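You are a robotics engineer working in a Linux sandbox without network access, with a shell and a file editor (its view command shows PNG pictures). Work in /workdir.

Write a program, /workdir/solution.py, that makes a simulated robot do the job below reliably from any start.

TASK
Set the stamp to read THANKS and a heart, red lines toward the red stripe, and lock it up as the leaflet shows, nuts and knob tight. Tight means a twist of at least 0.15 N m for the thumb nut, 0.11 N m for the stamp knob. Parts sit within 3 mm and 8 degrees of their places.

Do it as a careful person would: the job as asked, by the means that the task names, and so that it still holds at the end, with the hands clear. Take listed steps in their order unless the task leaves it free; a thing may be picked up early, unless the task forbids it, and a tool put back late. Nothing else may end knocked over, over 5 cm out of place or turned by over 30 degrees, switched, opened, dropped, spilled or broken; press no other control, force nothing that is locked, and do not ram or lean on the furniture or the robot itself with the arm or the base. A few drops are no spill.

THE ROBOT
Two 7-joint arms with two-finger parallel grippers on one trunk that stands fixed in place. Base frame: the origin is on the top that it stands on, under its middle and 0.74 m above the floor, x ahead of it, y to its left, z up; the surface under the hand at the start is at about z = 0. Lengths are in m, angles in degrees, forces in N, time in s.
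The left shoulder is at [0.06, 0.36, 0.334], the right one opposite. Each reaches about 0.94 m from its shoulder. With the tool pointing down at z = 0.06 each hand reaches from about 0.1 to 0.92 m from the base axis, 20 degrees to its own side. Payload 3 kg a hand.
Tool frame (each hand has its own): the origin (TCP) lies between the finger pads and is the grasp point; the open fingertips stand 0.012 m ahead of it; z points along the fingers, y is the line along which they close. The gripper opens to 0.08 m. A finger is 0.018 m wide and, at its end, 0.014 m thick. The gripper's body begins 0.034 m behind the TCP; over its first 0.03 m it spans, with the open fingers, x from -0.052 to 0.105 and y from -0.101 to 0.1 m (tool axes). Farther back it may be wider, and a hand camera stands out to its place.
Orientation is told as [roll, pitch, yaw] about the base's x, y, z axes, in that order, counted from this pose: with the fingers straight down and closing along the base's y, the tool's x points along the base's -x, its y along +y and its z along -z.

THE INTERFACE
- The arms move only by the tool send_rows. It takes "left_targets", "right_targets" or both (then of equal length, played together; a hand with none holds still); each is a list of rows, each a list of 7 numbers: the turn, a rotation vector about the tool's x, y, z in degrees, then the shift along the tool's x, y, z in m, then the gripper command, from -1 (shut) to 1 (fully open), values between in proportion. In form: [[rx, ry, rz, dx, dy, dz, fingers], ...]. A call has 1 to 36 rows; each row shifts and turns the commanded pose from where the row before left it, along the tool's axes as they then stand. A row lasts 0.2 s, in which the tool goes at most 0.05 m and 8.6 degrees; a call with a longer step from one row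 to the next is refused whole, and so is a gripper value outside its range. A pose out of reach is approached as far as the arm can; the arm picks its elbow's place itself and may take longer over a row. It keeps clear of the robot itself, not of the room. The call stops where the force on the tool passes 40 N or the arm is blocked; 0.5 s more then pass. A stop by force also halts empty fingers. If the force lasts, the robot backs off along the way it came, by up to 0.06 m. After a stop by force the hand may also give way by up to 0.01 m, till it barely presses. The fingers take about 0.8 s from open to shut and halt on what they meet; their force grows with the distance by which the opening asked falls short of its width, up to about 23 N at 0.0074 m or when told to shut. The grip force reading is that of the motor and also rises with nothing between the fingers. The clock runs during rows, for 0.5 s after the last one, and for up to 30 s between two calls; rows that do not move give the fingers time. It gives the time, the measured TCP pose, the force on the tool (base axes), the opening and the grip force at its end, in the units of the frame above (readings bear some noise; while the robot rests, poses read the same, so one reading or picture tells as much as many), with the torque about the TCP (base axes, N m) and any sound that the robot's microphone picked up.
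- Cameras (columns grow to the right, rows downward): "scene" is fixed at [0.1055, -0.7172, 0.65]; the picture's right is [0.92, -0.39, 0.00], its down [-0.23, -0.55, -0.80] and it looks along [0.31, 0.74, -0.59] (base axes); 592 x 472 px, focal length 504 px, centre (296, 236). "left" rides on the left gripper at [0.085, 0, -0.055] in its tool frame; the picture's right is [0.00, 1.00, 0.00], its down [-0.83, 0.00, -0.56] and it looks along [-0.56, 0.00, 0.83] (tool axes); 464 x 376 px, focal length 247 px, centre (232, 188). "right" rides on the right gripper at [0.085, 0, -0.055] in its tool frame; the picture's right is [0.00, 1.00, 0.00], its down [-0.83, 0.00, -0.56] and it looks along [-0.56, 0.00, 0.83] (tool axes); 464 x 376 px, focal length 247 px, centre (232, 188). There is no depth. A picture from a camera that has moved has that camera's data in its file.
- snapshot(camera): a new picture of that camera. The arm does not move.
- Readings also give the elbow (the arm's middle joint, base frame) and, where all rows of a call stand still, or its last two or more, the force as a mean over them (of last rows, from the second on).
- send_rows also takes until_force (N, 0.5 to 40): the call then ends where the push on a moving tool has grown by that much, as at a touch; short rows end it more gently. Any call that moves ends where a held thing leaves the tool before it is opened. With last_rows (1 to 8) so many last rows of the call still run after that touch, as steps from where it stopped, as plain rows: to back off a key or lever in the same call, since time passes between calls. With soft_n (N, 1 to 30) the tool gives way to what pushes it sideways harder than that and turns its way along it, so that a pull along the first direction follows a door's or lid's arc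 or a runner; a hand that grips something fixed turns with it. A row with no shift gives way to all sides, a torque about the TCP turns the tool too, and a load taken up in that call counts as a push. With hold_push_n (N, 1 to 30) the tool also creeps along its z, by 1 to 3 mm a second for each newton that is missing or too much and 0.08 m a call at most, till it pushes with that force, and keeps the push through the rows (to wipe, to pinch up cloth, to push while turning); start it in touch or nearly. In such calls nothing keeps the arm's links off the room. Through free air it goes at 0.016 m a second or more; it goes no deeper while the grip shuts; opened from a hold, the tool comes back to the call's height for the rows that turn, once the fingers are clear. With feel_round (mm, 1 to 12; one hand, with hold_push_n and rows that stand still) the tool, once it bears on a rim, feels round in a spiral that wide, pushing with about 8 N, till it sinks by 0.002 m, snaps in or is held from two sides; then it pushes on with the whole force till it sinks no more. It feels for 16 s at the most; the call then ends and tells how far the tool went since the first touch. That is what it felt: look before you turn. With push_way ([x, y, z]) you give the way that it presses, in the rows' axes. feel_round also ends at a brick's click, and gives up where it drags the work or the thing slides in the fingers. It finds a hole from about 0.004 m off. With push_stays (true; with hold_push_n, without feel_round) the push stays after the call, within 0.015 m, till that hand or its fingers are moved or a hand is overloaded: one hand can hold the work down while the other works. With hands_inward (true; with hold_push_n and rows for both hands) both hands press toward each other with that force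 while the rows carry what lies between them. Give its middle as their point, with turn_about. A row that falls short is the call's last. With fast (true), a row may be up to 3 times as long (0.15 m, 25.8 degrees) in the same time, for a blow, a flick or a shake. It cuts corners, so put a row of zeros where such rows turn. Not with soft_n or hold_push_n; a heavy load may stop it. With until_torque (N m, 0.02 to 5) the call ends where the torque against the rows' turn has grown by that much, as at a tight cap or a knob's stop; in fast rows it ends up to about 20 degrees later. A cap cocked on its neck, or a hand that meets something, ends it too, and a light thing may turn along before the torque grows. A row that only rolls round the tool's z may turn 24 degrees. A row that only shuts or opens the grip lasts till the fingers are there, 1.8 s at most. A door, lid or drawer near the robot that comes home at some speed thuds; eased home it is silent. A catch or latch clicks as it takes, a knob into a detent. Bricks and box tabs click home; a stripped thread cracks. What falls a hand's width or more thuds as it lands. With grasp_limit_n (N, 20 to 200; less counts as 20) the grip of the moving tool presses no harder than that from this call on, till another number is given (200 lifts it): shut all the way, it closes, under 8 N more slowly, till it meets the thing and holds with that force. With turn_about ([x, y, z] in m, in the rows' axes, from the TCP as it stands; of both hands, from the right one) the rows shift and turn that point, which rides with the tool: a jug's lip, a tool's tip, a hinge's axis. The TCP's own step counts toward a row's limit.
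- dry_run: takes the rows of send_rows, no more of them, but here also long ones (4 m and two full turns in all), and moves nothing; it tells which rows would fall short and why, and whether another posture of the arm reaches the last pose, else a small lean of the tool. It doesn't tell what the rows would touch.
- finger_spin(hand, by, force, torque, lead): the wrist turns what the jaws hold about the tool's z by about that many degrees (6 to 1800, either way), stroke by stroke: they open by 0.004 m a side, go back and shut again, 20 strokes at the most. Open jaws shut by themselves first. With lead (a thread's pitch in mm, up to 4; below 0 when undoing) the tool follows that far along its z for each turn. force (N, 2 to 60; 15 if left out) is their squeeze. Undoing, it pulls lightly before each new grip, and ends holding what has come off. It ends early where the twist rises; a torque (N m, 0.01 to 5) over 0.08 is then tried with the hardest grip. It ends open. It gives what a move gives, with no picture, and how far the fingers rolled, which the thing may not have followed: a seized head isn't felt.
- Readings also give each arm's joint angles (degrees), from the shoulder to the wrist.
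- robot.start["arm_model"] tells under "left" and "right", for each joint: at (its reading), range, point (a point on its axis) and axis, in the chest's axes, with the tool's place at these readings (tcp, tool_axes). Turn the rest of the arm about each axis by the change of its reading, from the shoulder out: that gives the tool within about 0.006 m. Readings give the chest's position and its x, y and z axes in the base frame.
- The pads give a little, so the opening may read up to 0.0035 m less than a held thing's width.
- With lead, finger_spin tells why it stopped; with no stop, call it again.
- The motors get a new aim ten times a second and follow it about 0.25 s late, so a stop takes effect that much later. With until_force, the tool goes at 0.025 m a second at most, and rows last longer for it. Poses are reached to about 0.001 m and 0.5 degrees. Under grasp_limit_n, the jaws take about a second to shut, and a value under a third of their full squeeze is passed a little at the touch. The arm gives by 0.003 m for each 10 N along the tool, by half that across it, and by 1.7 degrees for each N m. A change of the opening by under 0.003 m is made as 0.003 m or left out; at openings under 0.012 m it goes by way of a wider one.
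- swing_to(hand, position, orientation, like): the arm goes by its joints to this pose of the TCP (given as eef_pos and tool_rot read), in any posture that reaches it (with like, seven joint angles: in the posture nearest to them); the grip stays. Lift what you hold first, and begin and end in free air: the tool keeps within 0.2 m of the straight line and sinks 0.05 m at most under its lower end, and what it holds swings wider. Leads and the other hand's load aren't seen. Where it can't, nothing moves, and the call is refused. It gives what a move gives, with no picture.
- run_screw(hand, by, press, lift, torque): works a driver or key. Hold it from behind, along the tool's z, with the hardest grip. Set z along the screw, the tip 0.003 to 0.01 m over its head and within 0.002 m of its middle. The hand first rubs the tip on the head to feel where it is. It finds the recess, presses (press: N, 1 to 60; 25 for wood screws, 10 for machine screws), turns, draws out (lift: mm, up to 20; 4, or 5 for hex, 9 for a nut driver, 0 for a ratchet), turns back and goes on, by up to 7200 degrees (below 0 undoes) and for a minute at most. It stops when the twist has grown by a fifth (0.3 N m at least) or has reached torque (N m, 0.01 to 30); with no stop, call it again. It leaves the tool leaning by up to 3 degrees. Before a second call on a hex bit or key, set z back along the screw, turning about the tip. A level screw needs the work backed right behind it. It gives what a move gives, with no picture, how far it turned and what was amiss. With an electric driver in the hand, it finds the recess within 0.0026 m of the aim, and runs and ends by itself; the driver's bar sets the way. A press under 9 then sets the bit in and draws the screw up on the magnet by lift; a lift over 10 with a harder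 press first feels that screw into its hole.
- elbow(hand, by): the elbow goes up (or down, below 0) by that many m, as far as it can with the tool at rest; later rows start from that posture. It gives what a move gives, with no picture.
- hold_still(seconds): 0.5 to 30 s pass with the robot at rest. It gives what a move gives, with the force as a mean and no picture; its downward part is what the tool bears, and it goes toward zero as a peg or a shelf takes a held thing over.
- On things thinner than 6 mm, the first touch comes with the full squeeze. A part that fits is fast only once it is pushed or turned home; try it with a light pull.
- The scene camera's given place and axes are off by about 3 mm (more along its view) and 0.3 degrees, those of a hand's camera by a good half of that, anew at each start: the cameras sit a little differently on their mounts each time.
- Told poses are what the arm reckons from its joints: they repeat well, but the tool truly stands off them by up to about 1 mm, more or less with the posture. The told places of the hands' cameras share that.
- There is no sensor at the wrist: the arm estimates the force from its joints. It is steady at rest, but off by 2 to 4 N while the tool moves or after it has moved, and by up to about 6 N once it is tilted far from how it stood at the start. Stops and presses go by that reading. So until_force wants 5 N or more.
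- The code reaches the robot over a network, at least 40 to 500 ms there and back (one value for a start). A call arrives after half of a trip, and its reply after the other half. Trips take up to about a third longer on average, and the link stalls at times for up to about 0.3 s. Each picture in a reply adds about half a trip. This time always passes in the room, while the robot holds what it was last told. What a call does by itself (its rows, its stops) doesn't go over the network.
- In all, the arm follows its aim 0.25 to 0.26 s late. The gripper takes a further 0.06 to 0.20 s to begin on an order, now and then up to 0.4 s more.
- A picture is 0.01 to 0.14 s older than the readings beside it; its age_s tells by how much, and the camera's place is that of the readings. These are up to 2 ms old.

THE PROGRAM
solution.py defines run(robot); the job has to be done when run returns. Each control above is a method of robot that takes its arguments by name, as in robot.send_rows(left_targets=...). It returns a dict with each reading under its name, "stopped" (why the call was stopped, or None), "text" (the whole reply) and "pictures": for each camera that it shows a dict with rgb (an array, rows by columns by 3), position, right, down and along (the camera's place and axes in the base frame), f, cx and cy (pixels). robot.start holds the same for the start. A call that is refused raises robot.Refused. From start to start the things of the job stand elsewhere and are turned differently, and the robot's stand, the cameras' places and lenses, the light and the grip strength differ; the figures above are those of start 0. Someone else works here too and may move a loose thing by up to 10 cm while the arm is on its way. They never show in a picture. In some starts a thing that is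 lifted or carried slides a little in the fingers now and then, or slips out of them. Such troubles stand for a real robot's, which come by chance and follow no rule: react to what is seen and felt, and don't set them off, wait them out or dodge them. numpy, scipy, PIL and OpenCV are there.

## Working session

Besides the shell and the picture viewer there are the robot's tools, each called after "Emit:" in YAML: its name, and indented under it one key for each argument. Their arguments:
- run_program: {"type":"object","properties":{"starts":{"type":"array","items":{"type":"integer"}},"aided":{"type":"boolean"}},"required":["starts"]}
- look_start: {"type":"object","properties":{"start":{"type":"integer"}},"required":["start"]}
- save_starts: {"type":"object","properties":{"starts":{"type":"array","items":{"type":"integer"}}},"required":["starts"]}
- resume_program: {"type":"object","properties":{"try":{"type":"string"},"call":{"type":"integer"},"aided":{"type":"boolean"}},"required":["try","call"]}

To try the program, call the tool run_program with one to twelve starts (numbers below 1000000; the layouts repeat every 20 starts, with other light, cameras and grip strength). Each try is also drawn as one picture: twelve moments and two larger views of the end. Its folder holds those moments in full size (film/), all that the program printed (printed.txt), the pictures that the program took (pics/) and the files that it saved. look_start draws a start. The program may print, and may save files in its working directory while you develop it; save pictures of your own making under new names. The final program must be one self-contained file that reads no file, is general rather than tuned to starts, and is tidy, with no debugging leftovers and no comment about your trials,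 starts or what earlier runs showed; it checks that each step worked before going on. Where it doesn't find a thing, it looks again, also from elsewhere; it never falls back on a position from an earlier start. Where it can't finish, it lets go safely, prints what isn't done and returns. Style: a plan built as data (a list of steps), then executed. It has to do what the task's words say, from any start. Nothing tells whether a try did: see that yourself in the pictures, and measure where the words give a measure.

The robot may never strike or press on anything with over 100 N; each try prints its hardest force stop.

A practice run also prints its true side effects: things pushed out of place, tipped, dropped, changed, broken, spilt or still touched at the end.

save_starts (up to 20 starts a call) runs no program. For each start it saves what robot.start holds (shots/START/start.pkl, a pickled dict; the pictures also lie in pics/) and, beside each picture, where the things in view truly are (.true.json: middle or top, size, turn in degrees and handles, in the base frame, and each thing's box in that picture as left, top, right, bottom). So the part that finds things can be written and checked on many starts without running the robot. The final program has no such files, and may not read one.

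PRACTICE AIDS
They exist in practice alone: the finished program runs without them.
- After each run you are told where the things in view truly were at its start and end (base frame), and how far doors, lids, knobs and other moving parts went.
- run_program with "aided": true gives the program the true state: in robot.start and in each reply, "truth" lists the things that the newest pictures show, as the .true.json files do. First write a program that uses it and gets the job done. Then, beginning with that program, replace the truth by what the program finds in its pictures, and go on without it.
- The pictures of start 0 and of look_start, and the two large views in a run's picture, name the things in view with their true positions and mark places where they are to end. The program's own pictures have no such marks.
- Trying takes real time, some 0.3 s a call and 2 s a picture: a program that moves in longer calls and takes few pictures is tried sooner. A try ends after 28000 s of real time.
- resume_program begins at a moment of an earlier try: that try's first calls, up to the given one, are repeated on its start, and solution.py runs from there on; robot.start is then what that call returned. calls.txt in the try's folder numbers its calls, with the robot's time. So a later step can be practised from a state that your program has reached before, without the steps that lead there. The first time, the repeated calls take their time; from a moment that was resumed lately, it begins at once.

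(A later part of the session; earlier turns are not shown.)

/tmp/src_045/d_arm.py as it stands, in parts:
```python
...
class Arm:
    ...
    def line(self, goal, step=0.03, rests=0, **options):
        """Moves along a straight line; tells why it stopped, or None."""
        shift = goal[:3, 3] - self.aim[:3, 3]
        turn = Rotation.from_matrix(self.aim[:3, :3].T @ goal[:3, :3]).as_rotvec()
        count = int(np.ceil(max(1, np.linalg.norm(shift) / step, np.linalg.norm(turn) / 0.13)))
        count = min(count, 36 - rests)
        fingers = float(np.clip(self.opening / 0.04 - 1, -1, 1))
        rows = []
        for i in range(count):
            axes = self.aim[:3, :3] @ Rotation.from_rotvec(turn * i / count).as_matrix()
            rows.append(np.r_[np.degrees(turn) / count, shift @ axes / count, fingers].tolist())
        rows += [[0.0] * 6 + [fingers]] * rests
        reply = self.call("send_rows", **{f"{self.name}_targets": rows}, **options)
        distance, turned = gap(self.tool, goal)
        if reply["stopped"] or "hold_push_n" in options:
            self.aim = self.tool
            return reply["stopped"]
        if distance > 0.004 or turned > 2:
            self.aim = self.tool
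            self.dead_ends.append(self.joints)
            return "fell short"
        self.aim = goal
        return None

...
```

```bash
cd /workdir; sed -n '/def route/,$p' src/d_arm.py; for s in 69 76 78; do f=runs/046_start$s/log.txt; n=$(grep -n -m1 -E "no clear way|fingers missed" $f | cut -d: -f1); echo "== $s"; sed -n "$((n-14)),$((n+3))p" $f | grep -v "^< look cpu\|snapshot" | sed -E "s/ F\[[^]]*\]//; s/send_rows/rows/" | cut -c1-175; done
```

```text
    def routes(self, end, solids):
        """Clear chains of postures from here to the end: low and direct ones first."""
        start = self.joints
        a, b = self.chain.tool(start), self.chain.tool(end)
        low, high = max(a[2, 3], b[2, 3]) + 0.03, max(a[2, 3] + 0.01, b[2, 3] + 0.15)
        if not len(self.load):
            low = high = np.inf

        def between(legs, lift):
            return [self.drawn_to(start + t * (end - start),
                                  (1 - t) * a[:3, 3] + t * b[:3, 3] + lift * UP,
                                  unit((1 - t) * a[:3, 2] + t * b[:3, 2]))
                    for t in np.arange(1, legs) / legs]

        def over(lift):
            return [self.drawn_to(q, m[:3, 3] + lift * UP, m[:3, 2]) for q, m in ((start, a), (end, b))]

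        def ways():
            for legs, lift in ((1, 0), (2, 0), (2, 0.015), (3, 0.015), (4, 0.015)):
                yield between(legs, lift), low
            for lift in (0.03, 0.06, 0.12, 0.2):
                up, down = over(lift)
                for legs in (1, 2, 3):
                    yield between(legs, lift), high
                    yield [up] + between(legs, lift) + [down], high
            for spread in np.linspace(8, 45, 150):
                middle = between(2, 0.1)[0] + self.random.normal(0, spread, 7)
                middle = np.clip(middle, self.chain.low + 8, self.chain.high - 8)
                up, down = over(0.08)
                yield [up, middle, down], high

        route_ends = self.slack(np.array([start, end]), solids)
        for stops, ceiling in ways():
            chain = [start] + stops + [end]
            rises = (self.leg_rise(p, q, solids, route_ends) for p, q in zip(chain, chain[1:]))
            if all(rise is not None and rise < ceiling for rise in rises):
                yield chain[1:]

    def swing(self, joints, tool=None):
        tool = self.chain.tool(joints) if tool is None else tool
        turn = Rotation.from_matrix(tool[:3, :3] @ DOWNWARD).as_euler("xyz", degrees=True)
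        reply = self.call("swing_to", hand=self.name, position=tool[:3, 3].tolist(),
                          orientation=turn.tolist(), like=joints.tolist())
        if reply["stopped"] or gap(self.tool, tool)[0] > 0.005:
            self.aim = self.tool
            raise Setback(f"the {self.name} arm did not arrive: {reply['stopped']}")
        self.aim = tool

    def travel(self, end, solids, tool=None):
        """Goes through free air to a posture."""
        for attempt in range(5):
            route = next(itertools.islice(self.routes(end, solids), 2 * attempt, None), None)
            if route is None:
                break
            try:
                for joints in route[:-1]:
                    self.swing(joints)
                return self.swing(end, tool)
            except self.robot.Refused:
                continue
        raise self.dead_end(end, f"the {self.name} arm finds no clear way")

    def dead_end(self, joints, reason):
        """A setback that counts against a posture when the next one is chosen."""
        self.dead_ends.append(joints)
        return Setback(reason)

== 69
  #202 swing_to l t487 [0.3983,0.5957,0.3609] [-0.1,0.2,0.1] w0.0795 J[-33,-25,-1,140,-1,65,-34] dJ2  
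  #203 swing_to r t489 [0.3346,-0.102,0.2348] [-3.6,-19.9,118.2] w0.08 J[20,-25,19,160,41,44,-110] dJ0  
  #204 swing_to right REFUSED it found no way there; nothing moved [0.237 0.359 0.072] [  31.   69.   42.   96.  -60.   -7. -185.]
  #205 swing_to r t492 [0.2857,0.1354,0.167] [-24.3,7.8,-163.1] w0.08 J[14,16,49,143,6,4,-144] dJ3  
  #206 swing_to right REFUSED it found no way there; nothing moved [0.237 0.359 0.072] [  31.   69.   42.   96.  -60.   -7. -185.]
  #207 swing_to r t494 [0.2735,0.191,0.158] [-26.0,17.4,-142.1] w0.08 J[19,26,46,136,-6,0,-158] dJ4  
  #208 swing_to r t495 [0.2611,0.2466,0.1342] [-25.0,28.4,-122.1] w0.08 J[22,40,44,126,-25,-3,-167] dJ3  
  #209 swing_to r t496 [0.2486,0.3037,0.1115] [-16.7,41.0,-99.4] w0.08 J[27,52,42,114,-37,-6,-181] dJ7  
  #210 swing_to right REFUSED it found no way there; nothing moved [0.237 0.359 0.072] [  31.   69.   42.   96.  -60.   -7. -185.]
  #211 swing_to r t497 [0.2485,0.3035,0.1414] [-14.3,41.7,-97.0] w0.08 J[25,49,44,115,-38,-4,-180] dJ1  
  #212 swing_to right REFUSED it found no way there; nothing moved [0.237 0.359 0.102] [  30.   65.   44.   98.  -60.   -5. -185.]
  #213 swing_to r t498 [0.2476,0.3023,0.1711] [-12.1,42.3,-94.8] w0.08 J[23,45,47,117,-38,-2,-180] dJ1  
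  #214 swing_to r t499 [0.2422,0.3311,0.137] [-5.4,46.6,-82.6] w0.08 J[27,54,44,109,-44,-5,-187] dJ5  
  #215 swing_to right REFUSED it found no way there; nothing moved [0.237 0.359 0.102] [  30.   65.   44.   98.  -60.   -5. -185.]
set the K block: the right arm finds no clear way
> recover
  #216 rows r t500 [0.2424,0.331,0.1365] [-5.5,46.6,-82.8] w0.08 J[27,54,44,109,-44,-5,-187]  
  #217 rows r t501 [0.2424,0.3311,0.1366] [-5.5,46.6,-82.8] w0.08 J[27,54,44,109,-44,-5,-187]  
== 76
  #178 rows r t350 [0.2695,0.3283,0.0852] [0.2,-9.9,96.5] w0.0317 J[35,58,46,90,-49,44,1]  
  #179 rows r t351 [0.2699,0.328,0.0698] [0.2,-9.9,96.5] w0.0317 J[36,59,45,90,-50,43,1]  
  #180 rows r t354 [0.2697,0.3282,0.0343] [0.2,-9.9,96.5] w0.0317 J[37,62,42,88,-51,41,2] {'until_force': 8} 
  #181 rows r t355 [0.2698,0.3282,0.0343] [0.2,-9.9,96.5] w0.0173 J[37,62,42,88,-51,41,2]  
  hold support 0.67 moved [-0.3  0.   0.1] 0.1deg
< look_at_hold cpu0.2 [ 4.6  0.  28. ] ax[-9.9 -0.1] | letter s block err(tool) [ 0.5  0.4 -0.1] tilt 0.3/0 yaw -83.5/-83.0
  #183 rows r t358 [0.2698,0.3282,0.0845] [0.2,-9.8,96.5] w0.0173 J[35,57,45,90,-48,44,1]  
  hold support 0.66 moved [-0.  0.  0.] 0.1deg
< look_at_hold cpu0.2 [ 4.6  0.1 28. ] ax[-9.9 -0.1] | letter s block err(tool) [ 0.6 -0.6 -0.3] tilt 0.3/0 yaw -83.5/-83.0
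> set_down 
set the S block: the right arm finds no clear way
> recover
  #185 rows r t361 [0.27,0.3285,0.0987] [0.2,-9.9,96.5] w0.0173 J[34,57,47,90,-48,46,1]  
== 78
  #175 swing_to r t338 [0.3296,0.1921,0.0996] [-0.1,24.0,0.0] w0.08 J[43,37,18,102,12,56,51] dJ0  
< find cpu0.5 S@[0.284,0.192,0.021]t0| letter s block err(tool) [ 0.6 -0.1  0.3] tilt 0.0/0 yaw 89.7/89.0
> take block set the S block
< choose_grip cpu0.5 right cost1.4 open0.032 z0.0350 lean0
  #177 swing_to r t346 [0.2846,0.1918,0.0853] [-0.1,-0.1,-90.5] w0.08 J[38,34,30,116,-28,37,-183] dJ3  
  #179 rows r t348 [0.2847,0.1928,0.0852] [-0.2,-0.1,-90.5] w0.0319 J[38,35,30,116,-28,37,-183]  
  #180 rows r t349 [0.285,0.1928,0.07] [-0.2,-0.1,-90.5] w0.0319 J[40,36,28,115,-28,36,-183]  
  #181 rows r t352 [0.2851,0.1925,0.0353] [-0.1,-0.1,-90.5] w0.0319 J[41,40,26,114,-31,33,-181] {'until_force': 8} 
  #182 rows r t354 [0.2851,0.1925,0.0353] [-0.1,-0.1,-90.5] w0.0 J[41,40,26,114,-31,33,-181]  
  #183 rows r t355 [0.2851,0.1924,0.0352] [-0.1,-0.1,-90.5] w0.032 J[41,40,26,114,-31,33,-181]  
set the S block: the fingers missed the block
> recover
  #184 rows r t357 [0.2848,0.1927,0.0818] [-0.1,-0.1,-90.5] w0.032 J[38,35,30,116,-28,37,-183]  
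  #185 rows r t358 [0.2848,0.1927,0.0817] [-0.1,-0.1,-90.5] w0.08 J[38,35,30,116,-28,37,-183]  
```

```bash
cd /workdir && ls && ls src dev && wc -l src/* && diff -r /tmp/src_044 src | head -400
```

```text
__pycache__
dev
pics
runs
shots
show_truth.py
solution.py
src
start0
sw.npy
v.png
v2.png
dev:
base0.py
base1.py
build.py
d1.pkl
d2.pkl
data.py
dig.py
ed.py
fall.sh
kin0.py
l1
l2
labels.pkl
mont.py
patches.pkl
plan0.py
pv.py
rec.py
recon.py
replay.py
seg.sh
shim.py
state.py
t_230.py
t_bench.py
t_cams.py
t_cand.py
t_col.py
t_det.py
t_det2.py
t_err.py
t_fallen.py
t_false.py
t_feel.py
t_fix.py
t_flip.py
t_flip2.py
t_foot.py
t_foot2.py
t_frame.py
t_geom.py
t_hold.py
t_hold2.py
t_hold3.py
t_hold4.py
t_k49.py
t_kin.py
t_knob.py
t_knob2.py
t_label.py
t_label0.py
t_label2.py
t_label3.py
t_lying.py
t_mat.py
t_mc.py
t_mc2.py
t_mount.py
t_one.py
t_pflip.py
t_pflip2.py
t_plan1.py
t_plan2.py
t_plan3.py
t_plate0.py
t_prop.py
t_ref.py
t_ref2.py
t_ref3.py
t_ref4.py
t_ref5.py
t_ref6.py
t_ref7.py
t_refuse.py
t_refuse2.py
t_refuse5.py
t_ring.py
t_ring2.py
t_roll.py
t_seat.py
t_slide.py
t_slips.py
t_spin.py
t_swing.py
t_told.py
t_tr.py
t_up2.py
t_upside.py
t_way.py
track.py
x_common.py
x_data.py
x_drop.py
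x_log.py
x_mech.py
x_nut.py
x_probe.py
x_rest.py
x_stage.py
x_swing.py

src:
a_head.py
b_geometry.py
c_kinematics.py
d_arm.py
e_shapes.py
f_view.py
g_labels.py
h_bench.py
i_plan.py
j_grips.py
k_job.py
   18 src/a_head.py
  158 src/b_geometry.py
  107 src/c_kinematics.py
  255 src/d_arm.py
  165 src/e_shapes.py
  210 src/f_view.py
   62 src/g_labels.py
  313 src/h_bench.py
   28 src/i_plan.py
  315 src/j_grips.py
  403 src/k_job.py
 2034 total
diff -r /tmp/src_044/e_shapes.py src/e_shapes.py
108c108
<         turn = rot(2, bearing) @ rot(1, lean)
---
>         turn = rot(2, bearing + 90) @ rot(0, lean)
146a147
> ON_ITS_STUD = 147
diff -r /tmp/src_044/h_bench.py src/h_bench.py
80,81c80,81
< def coloured(shape, view, points):
<     """Which points have the part's colour."""
---
> def coloured(shape, view, points, is_upturned):
>     """Which points have the part's colour; that of an upturned plate's stud is veiled."""
88c88
<     return (red > -0.05) & (blue < -0.48)
---
>     return (red > -0.05) & (blue < (-0.15 if shape is PLATE and is_upturned else -0.48))
96c96
<     return len(points) > 0 and coloured(shape, view, points).mean() > 0.45
---
>     return len(points) > 0 and coloured(shape, view, points, tilt(at) > 90).mean() > 0.45
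117a118
>         self.is_upset = False
188,190c189,191
<         most = (floor(self.bearers(shape, without), skin, 0.0025) - skin[:, 2]).max()
<         sight = eye - apply(at, shape.middle)
<         return shifted(at, sight * min(least, most, key=abs) / max(sight[2], 0.5 * np.linalg.norm(sight)))
---
>         lifts = [(floor([solid], skin, 0.0025) - skin[:, 2]).max() for solid in self.bearers(shape, without)]
>         lift, sight = min(np.maximum(least, [least, *lifts]), key=abs), eye - apply(at, shape.middle)
>         return shifted(at, sight * lift / max(sight[2], 0.5 * np.linalg.norm(sight)))
208,210c209,211
<     def rests(self, shape, spot, eye, without):
<         """Poses in which a part may rest, seen at a spot."""
<         if shape is PLATE:
---
>     def rests(self, shape, spot, eye, without, is_odd):
>         """Poses in which a part may rest, seen at a spot; the odd ones are those after a fall, propped on a step."""
>         if shape is PLATE and not is_odd:
212,214c213,222
<         poses, under = [], spot + lattice((-0.01, -0.01, 0), (0.01, 0.01, 0), 0.02)
<         for level, lean in itertools.product({*floor(self.bearers(shape, without), under).round(3)}, shape.tilts):
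<             yaws = range(0, 360, 15) if lean % 180 else range(0, 90, 15) if shape is BLOCK else [0]
---
>         poses, half = [], np.array([1, 1, 0]) * (0.025 if is_odd else 0.01)
>         under = np.vstack([towards(eye, spot, height) + lattice(-half, half, 0.02) for height in (spot[2], 0.045)])
>         levels = sorted({*floor(self.bearers(shape, without), under).round(3)})
>         stances = list(itertools.product(levels, shape.tilts))
>         if is_odd:
>             stances = list(itertools.product(levels[:-1], range(18, 180, 18)))
>         if shape is PLATE:
>             stances = [(levels[0], lean) for lean in (ON_ITS_STUD, *([30, 50, 70] if stances else []))]
>         for level, lean in stances:
>             yaws = range(0, 360, 3 if shape is PLATE else 15) if lean % 180 else range(0, 90, 15 if shape is BLOCK else 90)
251,255c259,266
<         for shape, cells, reach in ((BLOCK, 20, 0.016), (NUT, 30, 0.012), (KNOB, 40, 0.02), (PLATE, 6, 0.005)):
<             if coloured(shape, view, around).sum() >= cells:
<                 at, support = self.fitted(shape, self.rests(shape, spot, view.eye, without), view, reach, without)
<                 if support > max(shape.enough, best[2]):
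<                     best = shape, at, support
---
>         for is_odd in (False, True) if self.is_upset and view.doubt(spot) < 0.0045 else (False,):
>             bar = max(0.6, best[2] + 0.06) if is_odd else 0.0
>             for shape, cells, reach in ((BLOCK, 20, 0.016), (NUT, 30, 0.012), (KNOB, 40, 0.02), (PLATE, 6, 0.005)):
>                 if bar < 0.85 and coloured(shape, view, around, is_odd).sum() >= cells:
>                     guesses = self.rests(shape, spot, view.eye, without, is_odd)
>                     at, support = self.fitted(shape, guesses, view, reach, without) if guesses else (None, 0.0)
>                     if support > max(shape.enough, best[2], bar):
>                         best = shape, at, support
276c287
<         if shape is PLATE:
---
>         if shape is PLATE and tilt(thing.at) < 25:
diff -r /tmp/src_044/j_grips.py src/j_grips.py
23a24,25
> # The arc, inward and up, on which fingertips carry an upturned plate's raised edge over its low one.
> ROLL_OVER = [(0.008, 0.0), (0.018, 0.01), (0.03, 0.015), (0.044, 0.016)]
78c80
<         lines = [axes[1]]
---
>         lines = [axes[1]] if lean < 25 else []
89,90c91,93
<     if thing.shape is PLATE:
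<         ways += [(line, apply(thing.at, BY_STUD.height * UP), BY_STUD, range(-20, 21, 10)) for line in axes[:2]]
---
>     if thing.shape is PLATE and lean < 90:
>         stud, pitches = apply(thing.at, BY_STUD.height * UP), pitches if lean > 20 else range(-20, 21, 10)
>         ways += [(line, stud, BY_STUD, pitches) for line in axes[:2] if abs(line[2]) < 0.4]
299a303,315
> 
> 
> def roll_overs(thing, others):
>     """Tool poses with the open fingertips by an upturned plate's raised edge, and the shifts that tip it back."""
>     outward = unit(thing.at[:3, 2] * (1, 1, 0))
>     edge = outermost(apply(thing.at, PLATE.skin), outward)
>     path, options = [up * UP - inward * outward for inward, up in ROLL_OVER], []
>     for side, pitch, under in itertools.product((1, -1), range(0, 51, 5), (0.003, 0.006, 0.01)):
>         tool = tool_pose(edge + 0.003 * outward - under * UP, heading(side * outward), side * pitch)
>         tool = tool @ pose((-side * 0.009, 0, -FINGER_TIP))
>         if all(hand_room(shifted(tool, shift), OPEN, others) > LEAST_ROOM for shift in path):
>             options.append(Reach(abs(pitch - 40) / 5 - 200 * under, tool))
>     return options, path
diff -r /tmp/src_044/k_job.py src/k_job.py
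121a122
>             self.bench.is_upset = True
137,139c138,139
<     def push(self, thing, shift):
<         """Pushes a thing along the surface with the shut fingertips; tells if a hand got there."""
<         options = pushes(thing, shift, self.bench.solids(thing))
---
>     def push(self, options, path):
>         """Pushes with the fingertips, from one of some poses by some shifts; tells if a hand got there."""
142c142
<             reach.arm.grip(0.0)
---
>             reach.arm.grip(reach.opening)
145,146c145,148
<             self.arm.line(shifted(reach.tool, shift), step=0.002, rests=1, until_force=8)
<             self.arm.line(shifted(self.arm.aim, -0.003 * unit(shift)))
---
>             for shift in path:
>                 if self.arm.line(shifted(reach.tool, shift), step=0.002, rests=1, until_force=8):
>                     break
>             self.arm.line(shifted(self.arm.aim, -0.003 * unit(path[0])))
151c153,155
<         planned, before = self.choose_grip(thing, step), replace(thing)
---
>         planned, before, others = self.choose_grip(thing, step), replace(thing), self.bench.solids(thing)
>         if thing.shape is PLATE and tilt(thing.at) > 90 and self.push(*roll_overs(thing, others)):
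>             raise Setback("the plate had to be rolled over")
153c157
<             if any(self.push(thing, shift) for shift in ways_out(self.arms, self.bench, thing)):
---
>             if any(self.push(pushes(thing, way, others), [way]) for way in ways_out(self.arms, self.bench, thing)):
177c181
<         self.held, thing.is_loose = thing, False
---
>         self.held, thing.is_loose, self.bench.is_upset = thing, False, False
349a354
>         self.bench.is_upset = not self.held
```

```bash
cd /workdir; cat dev/build.py
```

```text
import sys,glob
a=sys.argv[1:]
src=''.join(open(f).read() for f in sorted(glob.glob('/workdir/src/*.py')))
if a and a[0]=='final': out=src.rstrip()+'\n'
else: out=src+''.join(open(f).read() for f in a)+open('/workdir/dev/shim.py').read()
compile(out,'solution.py','exec')
open('/workdir/solution.py','w').write(out)
```

```bash
cd /workdir && cat src/a_head.py src/h_bench.py
```

```text
"""Sets a letter stamp to THANKS and a heart and locks it up.

The hand cameras find the parts, which are then fitted with models of their edges.
Every part is moved by the same means: choose an arm and a grip that are clear at both
ends, look again from close by, take it, measure it in the fingers, seat it, check it.
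Lengths are in m; poses are 4 x 4 matrices in the base frame.
"""
import itertools
from contextlib import suppress
from dataclasses import dataclass, field, replace
from functools import cache, cached_property, partial

import cv2
import numpy as np
from scipy import ndimage
from scipy.spatial import ConvexHull
from scipy.spatial.transform import Rotation



# ---------------------------------------------------------------- what lies where

BOARD_TOP = 0.006
# The fixtures in the frame's axes: x runs the way the stamp reads, y away from the stripe.
BOARD = box((-380, -190, -6), (380, 130, 0))
RESTS = [box((x - 4, 31, 0), (x + 4, 60, 10)) for x in (185, 305)]
BRACKETS = [box((x - 10, -27, 0), (x + 10, 27, 12)) for x in (-99, 99)]
BARS = ([box((-102, y - 6.25, 0), (102, y + 6.25, 14)) for y in (-13.75, 13.75)]
        + [box((a + 7.5, -8, 0), (b - 7.5, 8, 14)) for a, b in zip([-109.5, *WINDOWS], [*WINDOWS, 109.5])])
LEAFLET = box((-220, -4, 0), (220, 30, 300)).moved(pose((0, 0.143, -0.006), rot(0, -27)))
WALL = box((-900, 340, -6), (900, 400, 900))
# What the hands keep out of for want of a view, in the base frame: always, and till the frame is found.
BEHIND = [MAST, box((-900, -900, 0), (50, 900, 200))]
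UNSEEN_ROOM = [box((120, -900, 0), (900, 900, 90)), box((480, -900, 0), (900, 900, 290)),
               box((680, -900, 0), (900, 900, 900))]


@dataclass(eq=False)
class Thing:
    shape: Shape
    at: np.ndarray
    doubt: float = 1.0
    glyph: str = None
    sharpness: float = 0.0
    is_loose: bool = True
    last_view: View = None

    @property
    def middle(self):
        return apply(self.at, self.shape.middle)

    @property
    def solids(self):
        return self.shape.placed(self.at)


class TopView:
    """A view redrawn as the surface under the camera looks from straight above."""

    def __init__(self, view, level, step):
        reach = 1.35 * (view.eye[2] - level)
        steps = np.arange(-reach, reach, step)
        offsets = np.dstack([*np.meshgrid(steps, steps), np.zeros((len(steps),) * 2)])
        self.view, self.level, self.step = view, level, step
        self.points = offsets + (*view.eye[:2], level)
        self.pixels = view.project(self.points)
        self.shown = (self.of(view.free) > 3) & (np.linalg.norm(offsets, axis=2) < reach)

    def of(self, image):
        return sample(image, self.pixels)

    def patches(self, image, least):
        """The points of each connected patch in which an image passes a value."""
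        labels, count = ndimage.label((self.of(image) > least) & self.shown)
        return (self.points[labels == index] for index in range(1, count + 1))

    def covered(self, solids):
        """The cells that some solids hide, with a rim of 3 mm."""
        mask, eye = np.zeros(self.shown.shape, np.uint8), self.view.eye
        for solid in solids:
            rays = solid.corners - eye
            shadow = eye + rays * (self.level - eye[2]) / np.minimum(rays[:, 2:], -0.02)
            cells = (shadow - self.points[0, 0]) / self.step
            cv2.fillConvexPoly(mask, cv2.convexHull(np.int32(cells[:, :2].round())), 1)
        return ndimage.binary_dilation(mask, iterations=round(0.003 / self.step))


def towards(eye, point, height):
    """The point at some height on the line from an eye through a point."""
    return eye + (point - eye) * (height - eye[2]) / (point[2] - eye[2])


def apart(shape, a, b):
    """The mean distance between a part's points in two poses."""
    return np.linalg.norm(apply(a, shape.skin) - apply(b, shape.skin), axis=1).mean()


def coloured(shape, view, points, is_upturned):
    """Which points have the part's colour; that of an upturned plate's stud is veiled."""
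    pixels = view.project(points)
    red, blue, light = (sample(image, pixels) for image in (view.redness, view.blueness, view.lightness))
    if shape is KNOB:
        return (red > 0.24) & (blue > -0.52) & (light < -0.35)
    if shape is BLOCK:
        return (red > -0.05) & ((blue > -0.58) | (light < -1.1))
    return (red > -0.05) & (blue < (-0.15 if shape is PLATE and is_upturned else -0.48))


def looks_like(shape, at, view):
    """Whether the part's colour fills a fitted outline; of the clear plate, the stud's."""
    body = PLATE.solids[1] if shape is PLATE else max(shape.solids, key=lambda solid: solid.half.prod())
    points = apply(at @ body.at, lattice(-0.5 * body.half, 0.5 * body.half, 0.003))
    points = points[view.shows(points)]
    return len(points) > 0 and coloured(shape, view, points, tilt(at) > 90).mean() > 0.45


def right_way_up(at, expected, view, screens):
    """A flat-lying nut's pose: its axis as expected, unless its bore or its collar shows otherwise."""

    def evidence(way):
        bore, collar = (Trace(view, part, way, screens).support() for part in (BORE, COLLAR))
        return bore + 2 * max(0.0, collar - 0.5) + 0.15 * way[:3, 2] @ expected

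    ways = (at, at @ pose(2 * NUT.middle, rot(1, 180)))
    return max((search(NUT, [way], view, 0.008, leeway((5, 5, 0.5), (4, 4, 8)), screens)[0] for way in ways),
               key=evidence)


class Bench:
    """The frame, the fixtures round it and the loose things, as last seen."""

    def __init__(self, plinths):
        self.plinths = plinths
        self.frame = None
        self.things = []
        self.is_upset = False

    def fixed(self, solids):
        return [solid.moved(self.frame) for solid in solids]

    def low_solids(self, things):
        fixtures = self.fixed([BOARD, *RESTS, *BRACKETS, *BARS, *FRAME.solids[1:]])
        return fixtures + [solid for thing in things for solid in thing.solids]

    def solids(self, without=None):
        if self.frame is None:
            return BEHIND + UNSEEN_ROOM
        others = [thing for thing in self.things if thing is not without]
        return BEHIND + self.fixed([LEAFLET, WALL]) + self.low_solids(others)

    def obstacles(self, without):
        """The solids that stand on the board and round it."""
        return [solid for solid in self.solids(without) if solid.at[2, 3] > BOARD_TOP]

    def bearers(self, shape, without=None):
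        """The solids on which a part may come to lie."""
        return self.low_solids(thing for thing in self.things if thing is not without
                               and (PLATE in (shape, thing.shape) or not thing.is_loose))

    def screens(self, without=None):
        """The solids that can hide something."""
        return self.low_solids([]) + self.opaque(without)

    def opaque(self, without=None):
        return [solid for thing in self.things if thing is not without for solid in thing.solids[thing.shape.is_clear:]]

    # -- the frame

    def find_frame(self, view):
        """Looks for the red stripe, and for the frame along it."""
        top, best = TopView(view, BOARD_TOP + 0.014, 0.001), 0.68
        for points in (patch for least in (0.55, 0.35, 0.15) for patch in top.patches(view.redness, least)):
            middle = points.mean(0)
            along = np.linalg.svd(points - middle, full_matrices=False)[2][0]
            for turn in (0, 180) if 0.11 < np.ptp(points @ along) < 0.13 else ():
                guess = pose(middle, rot(2, heading(along) + turn)) @ pose((0, 0.0165, -0.014))
                at, support = search(FRAME, [guess], view, 0.005, leeway((3, 3, 0.1), (0.01, 0.01, 2)))
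                if support > best and Trace(view, FRAME, at).share > 0.7:
                    self.frame, best = at, support

    def refit_frame(self, view, place):
        """Measures the frame anew, so that it is right at the given place in its own axes."""
        at, support = search(FRAME, [self.frame], view, 0.003, leeway((3, 3, 0.7), (0.3, 0.3, 0.7)), self.opaque())
        if support < 0.3:
            raise Setback("the frame is not to be seen in its place")
        level = pose(self.frame[:3, 3], rot(2, heading(at[:3, 0])))
        self.frame = shifted(level, (apply(at, place) - apply(level, place)) * (1, 1, 0))

    def stud_offset(self, view):
        """How far the stud of the plate, which has some play, stands off the frame's middle."""
        expected = self.frame @ pose((0, 0, 0.03))
        at, support = search(KNOB_STUD, [expected], view, 0.004, leeway((2, 2, 0.05), 0.01), self.opaque())
        return (at - expected)[:3, 3] * (1, 1, 0) * (support > 0.5)

    # -- resting poses

    def settled(self, shape, at, eye, without=None):
        """A pose eased into a natural rest, and along the line of sight to a likely height."""
        up = at[2, :3]
        lean = min(shape.tilts, key=lambda degrees: abs(degrees - tilt(at)))
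        bearing = 90 * round(heading(up) / 90) if shape is BLOCK else heading(up)
        ease = pose(shape.middle, turn_onto(rot(2, bearing) @ rot(1, lean) @ UP, up)) @ pose(-shape.middle)
        if apart(shape, at @ ease, at) < 0.0014:
            at = at @ ease
        skin = apply(at, shape.skin)
        least = (floor(self.fixed([BOARD]), skin, -0.0025) - skin[:, 2]).max()
        lifts = [(floor([solid], skin, 0.0025) - skin[:, 2]).max() for solid in self.bearers(shape, without)]
        lift, sight = min(np.maximum(least, [least, *lifts]), key=abs), eye - apply(at, shape.middle)
        return shifted(at, sight * lift / max(sight[2], 0.5 * np.linalg.norm(sight)))

    def rests_of_plate(self, stud, eye, yaws, without):
        """Poses of the plate with its stud seen at a place, borne by whatever is under it."""
        underside, solids = PLATE.skin[PLATE.skin[:, 2] < 0.001], self.bearers(PLATE, without)
        poses = []
        for yaw, grow in itertools.product(yaws, (-0.002, 0.002)):
            flat = pose(stud * (1, 1, 0), rot(2, yaw))
            heights = floor(solids, apply(flat, underside), grow)
            faces = ConvexHull(np.vstack([underside + heights[:, None] * UP, -UP])).equations
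            face = min(faces[faces[:, 2] > 0.1], key=lambda face: -face[3] / face[2])
            at = flat @ pose(-face[3] / face[2] * UP, turn_onto(UP, face[:3]))
            middle = apply(at, PLATE.middle)
            at = shifted(at, towards(eye, stud, middle[2]) - middle)
            if not poses or apart(PLATE, at, poses[-1]) > 0.001:
                poses.append(at)
        return poses

    def rests(self, shape, spot, eye, without, is_odd):
        """Poses in which a part may rest, seen at a spot; the odd ones are those after a fall, propped on a step."""
        if shape is PLATE and not is_odd:
            return self.rests_of_plate(spot, eye, range(0, 180, 3), without)
        poses, half = [], np.array([1, 1, 0]) * (0.025 if is_odd else 0.01)
        under = np.vstack([towards(eye, spot, height) + lattice(-half, half, 0.02) for height in (spot[2], 0.045)])
        levels = sorted({*floor(self.bearers(shape, without), under).round(3)})
        stances = list(itertools.product(levels, shape.tilts))
        if is_odd:
            stances = list(itertools.product(levels[:-1], range(18, 180, 18)))
        if shape is PLATE:
            stances = [(levels[0], lean) for lean in (ON_ITS_STUD, *([30, 50, 70] if stances else []))]
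        for level, lean in stances:
            yaws = range(0, 360, 3 if shape is PLATE else 15) if lean % 180 else range(0, 90, 15 if shape is BLOCK else 90)
            middle = towards(eye, spot, apply(shape.resting(level * UP, lean, 0), shape.middle)[2])
            poses += [shape.resting(np.r_[middle[:2], level], lean, yaw) for yaw in yaws]
        return poses

    # -- finding and following things

    def spots(self, view):
        """Places that stand out from their surroundings and that nothing known explains."""
        top = TopView(view, 0.015, 0.0015)
        nearest = ndimage.distance_transform_edt(~top.shown, return_distances=False, return_indices=True)
        colours = top.of(np.dstack([view.lightness, 2 * view.redness, 2 * view.blueness]))[tuple(nearest)]
        usual = (cv2.medianBlur(np.uint8(np.clip(50 * colours + 150, 0, 255)), 45) - 150.0) / 50
        known = BEHIND + self.plinths + self.fixed([LEAFLET, *RESTS, *BRACKETS]) + self.opaque()
        bare_frame = top.covered(self.fixed(FRAME.solids)) & (colours[..., 2] > -0.36)
        unknown = top.shown & ~top.covered(known) & ~bare_frame
        oddness = blurred(np.minimum(np.linalg.norm(colours - usual, axis=2), 1) * unknown, 3.5)
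        peaks = (oddness == ndimage.maximum_filter(oddness, 13)) & (oddness > 0.15)
        return top.points[peaks][np.argsort(-oddness[peaks])]

    def fitted(self, shape, guesses, view, reach, without):
        """The best resting pose near some guesses, and its support: 0 if it can't be the part."""
        screens, tipping = self.screens(without), 0.3 if shape is PLATE else 3
        at, _ = search(shape, guesses, view, reach, leeway((5, 5, 0.5), (tipping, tipping, 8)), screens)
        if shape is NUT and abs(at[2, 2]) > 0.94:
            at = right_way_up(at, without.at[:3, 2] if without else UP, view, screens)
        at = self.settled(shape, at, view.eye, without)
        at, support = fit(shape, at, view, leeway((3, 3, 0.1), (0.1, 0.1, 5)), screens, (2, 1.2))
        core = apply(at, (shape.middle + shape.skin) / 2)
        is_real = (Trace(view, shape, at, screens).share > 0.4 and looks_like(shape, at, view)
                   and clearance(screens, core).min() > (-0.0025 if without else -0.001))
        return at, support if is_real else 0.0

    def identified(self, spot, view, without=None):
        """The part that best explains a spot, with its pose and support."""
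        around = spot + np.array(list(itertools.product(range(-14, 15, 2), range(-14, 15, 2), [0]))) / 1000
        best = None, None, 0.0
        for is_odd in (False, True) if self.is_upset and view.doubt(spot) < 0.0045 else (False,):
            bar = max(0.6, best[2] + 0.06) if is_odd else 0.0
            for shape, cells, reach in ((BLOCK, 20, 0.016), (NUT, 30, 0.012), (KNOB, 40, 0.02), (PLATE, 6, 0.005)):
                if bar < 0.85 and coloured(shape, view, around, is_odd).sum() >= cells:
                    guesses = self.rests(shape, spot, view.eye, without, is_odd)
                    at, support = self.fitted(shape, guesses, view, reach, without) if guesses else (None, 0.0)
                    if support > max(shape.enough, best[2], bar):
                        best = shape, at, support
        return best

    def record(self, thing, at, view):
        """Takes a sighting, unless a better one of the thing in the same place is known."""
        thing.last_view, doubt = view, view.doubt(apply(at, thing.shape.middle))
        if apart(thing.shape, at, thing.at) > 1.5 * max(doubt, thing.doubt):
            thing.doubt, thing.sharpness = 1.0, 0.0
        reading = read_label(view, at, self.screens(thing)) if thing.shape is BLOCK else None
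        if reading and reading[2] > 0.7 * thing.sharpness:
            thing.glyph, quarters, thing.sharpness = reading
            at, thing.at = at @ quarters, thing.at @ quarters
        if doubt < 1.2 * thing.doubt:
            thing.at, thing.doubt = at, doubt

    def follow(self, thing, view):
        """Fits a known thing anew where a view shows its place, and forgets it if it is gone."""
        shape, guesses = thing.shape, [thing.at]
        share, doubt = Trace(view, shape, thing.at, self.screens(thing)).share, view.doubt(thing.middle)
        if share < 0.45 or doubt > 0.0045:
            return
        if shape is PLATE and tilt(thing.at) < 25:
            guesses = self.rests_of_plate(thing.middle, view.eye, [heading(thing.at[:3, 0])], thing)
        at, support = self.fitted(shape, guesses, view, 0.004, thing)
        if support < 0.75:
            other, other_at, other_support = self.identified(thing.middle, view, thing)
            if other_support > support + 0.06:
                at, support = other_at, other_support
                thing.shape, thing.at, thing.doubt, thing.sharpness = other, at, 1.0, 0.0
        if support > thing.shape.enough - 0.1:
            self.record(thing, at, view)
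        elif share > 0.75:
            self.things.remove(thing)

    def notice(self, view):
        """Brings what is known up to date with a view."""
        if self.frame is None:
            self.find_frame(view)
        if self.frame is None:
            return
        for thing in [thing for thing in self.things if thing.is_loose]:
            self.follow(thing, view)
        for spot in self.spots(view):
            if view.shows(spot[None], self.opaque())[0]:
                shape, at, _ = self.identified(spot, view)
                if shape:
                    self.things.append(Thing(shape, at))
                    self.record(self.things[-1], at, view)
```

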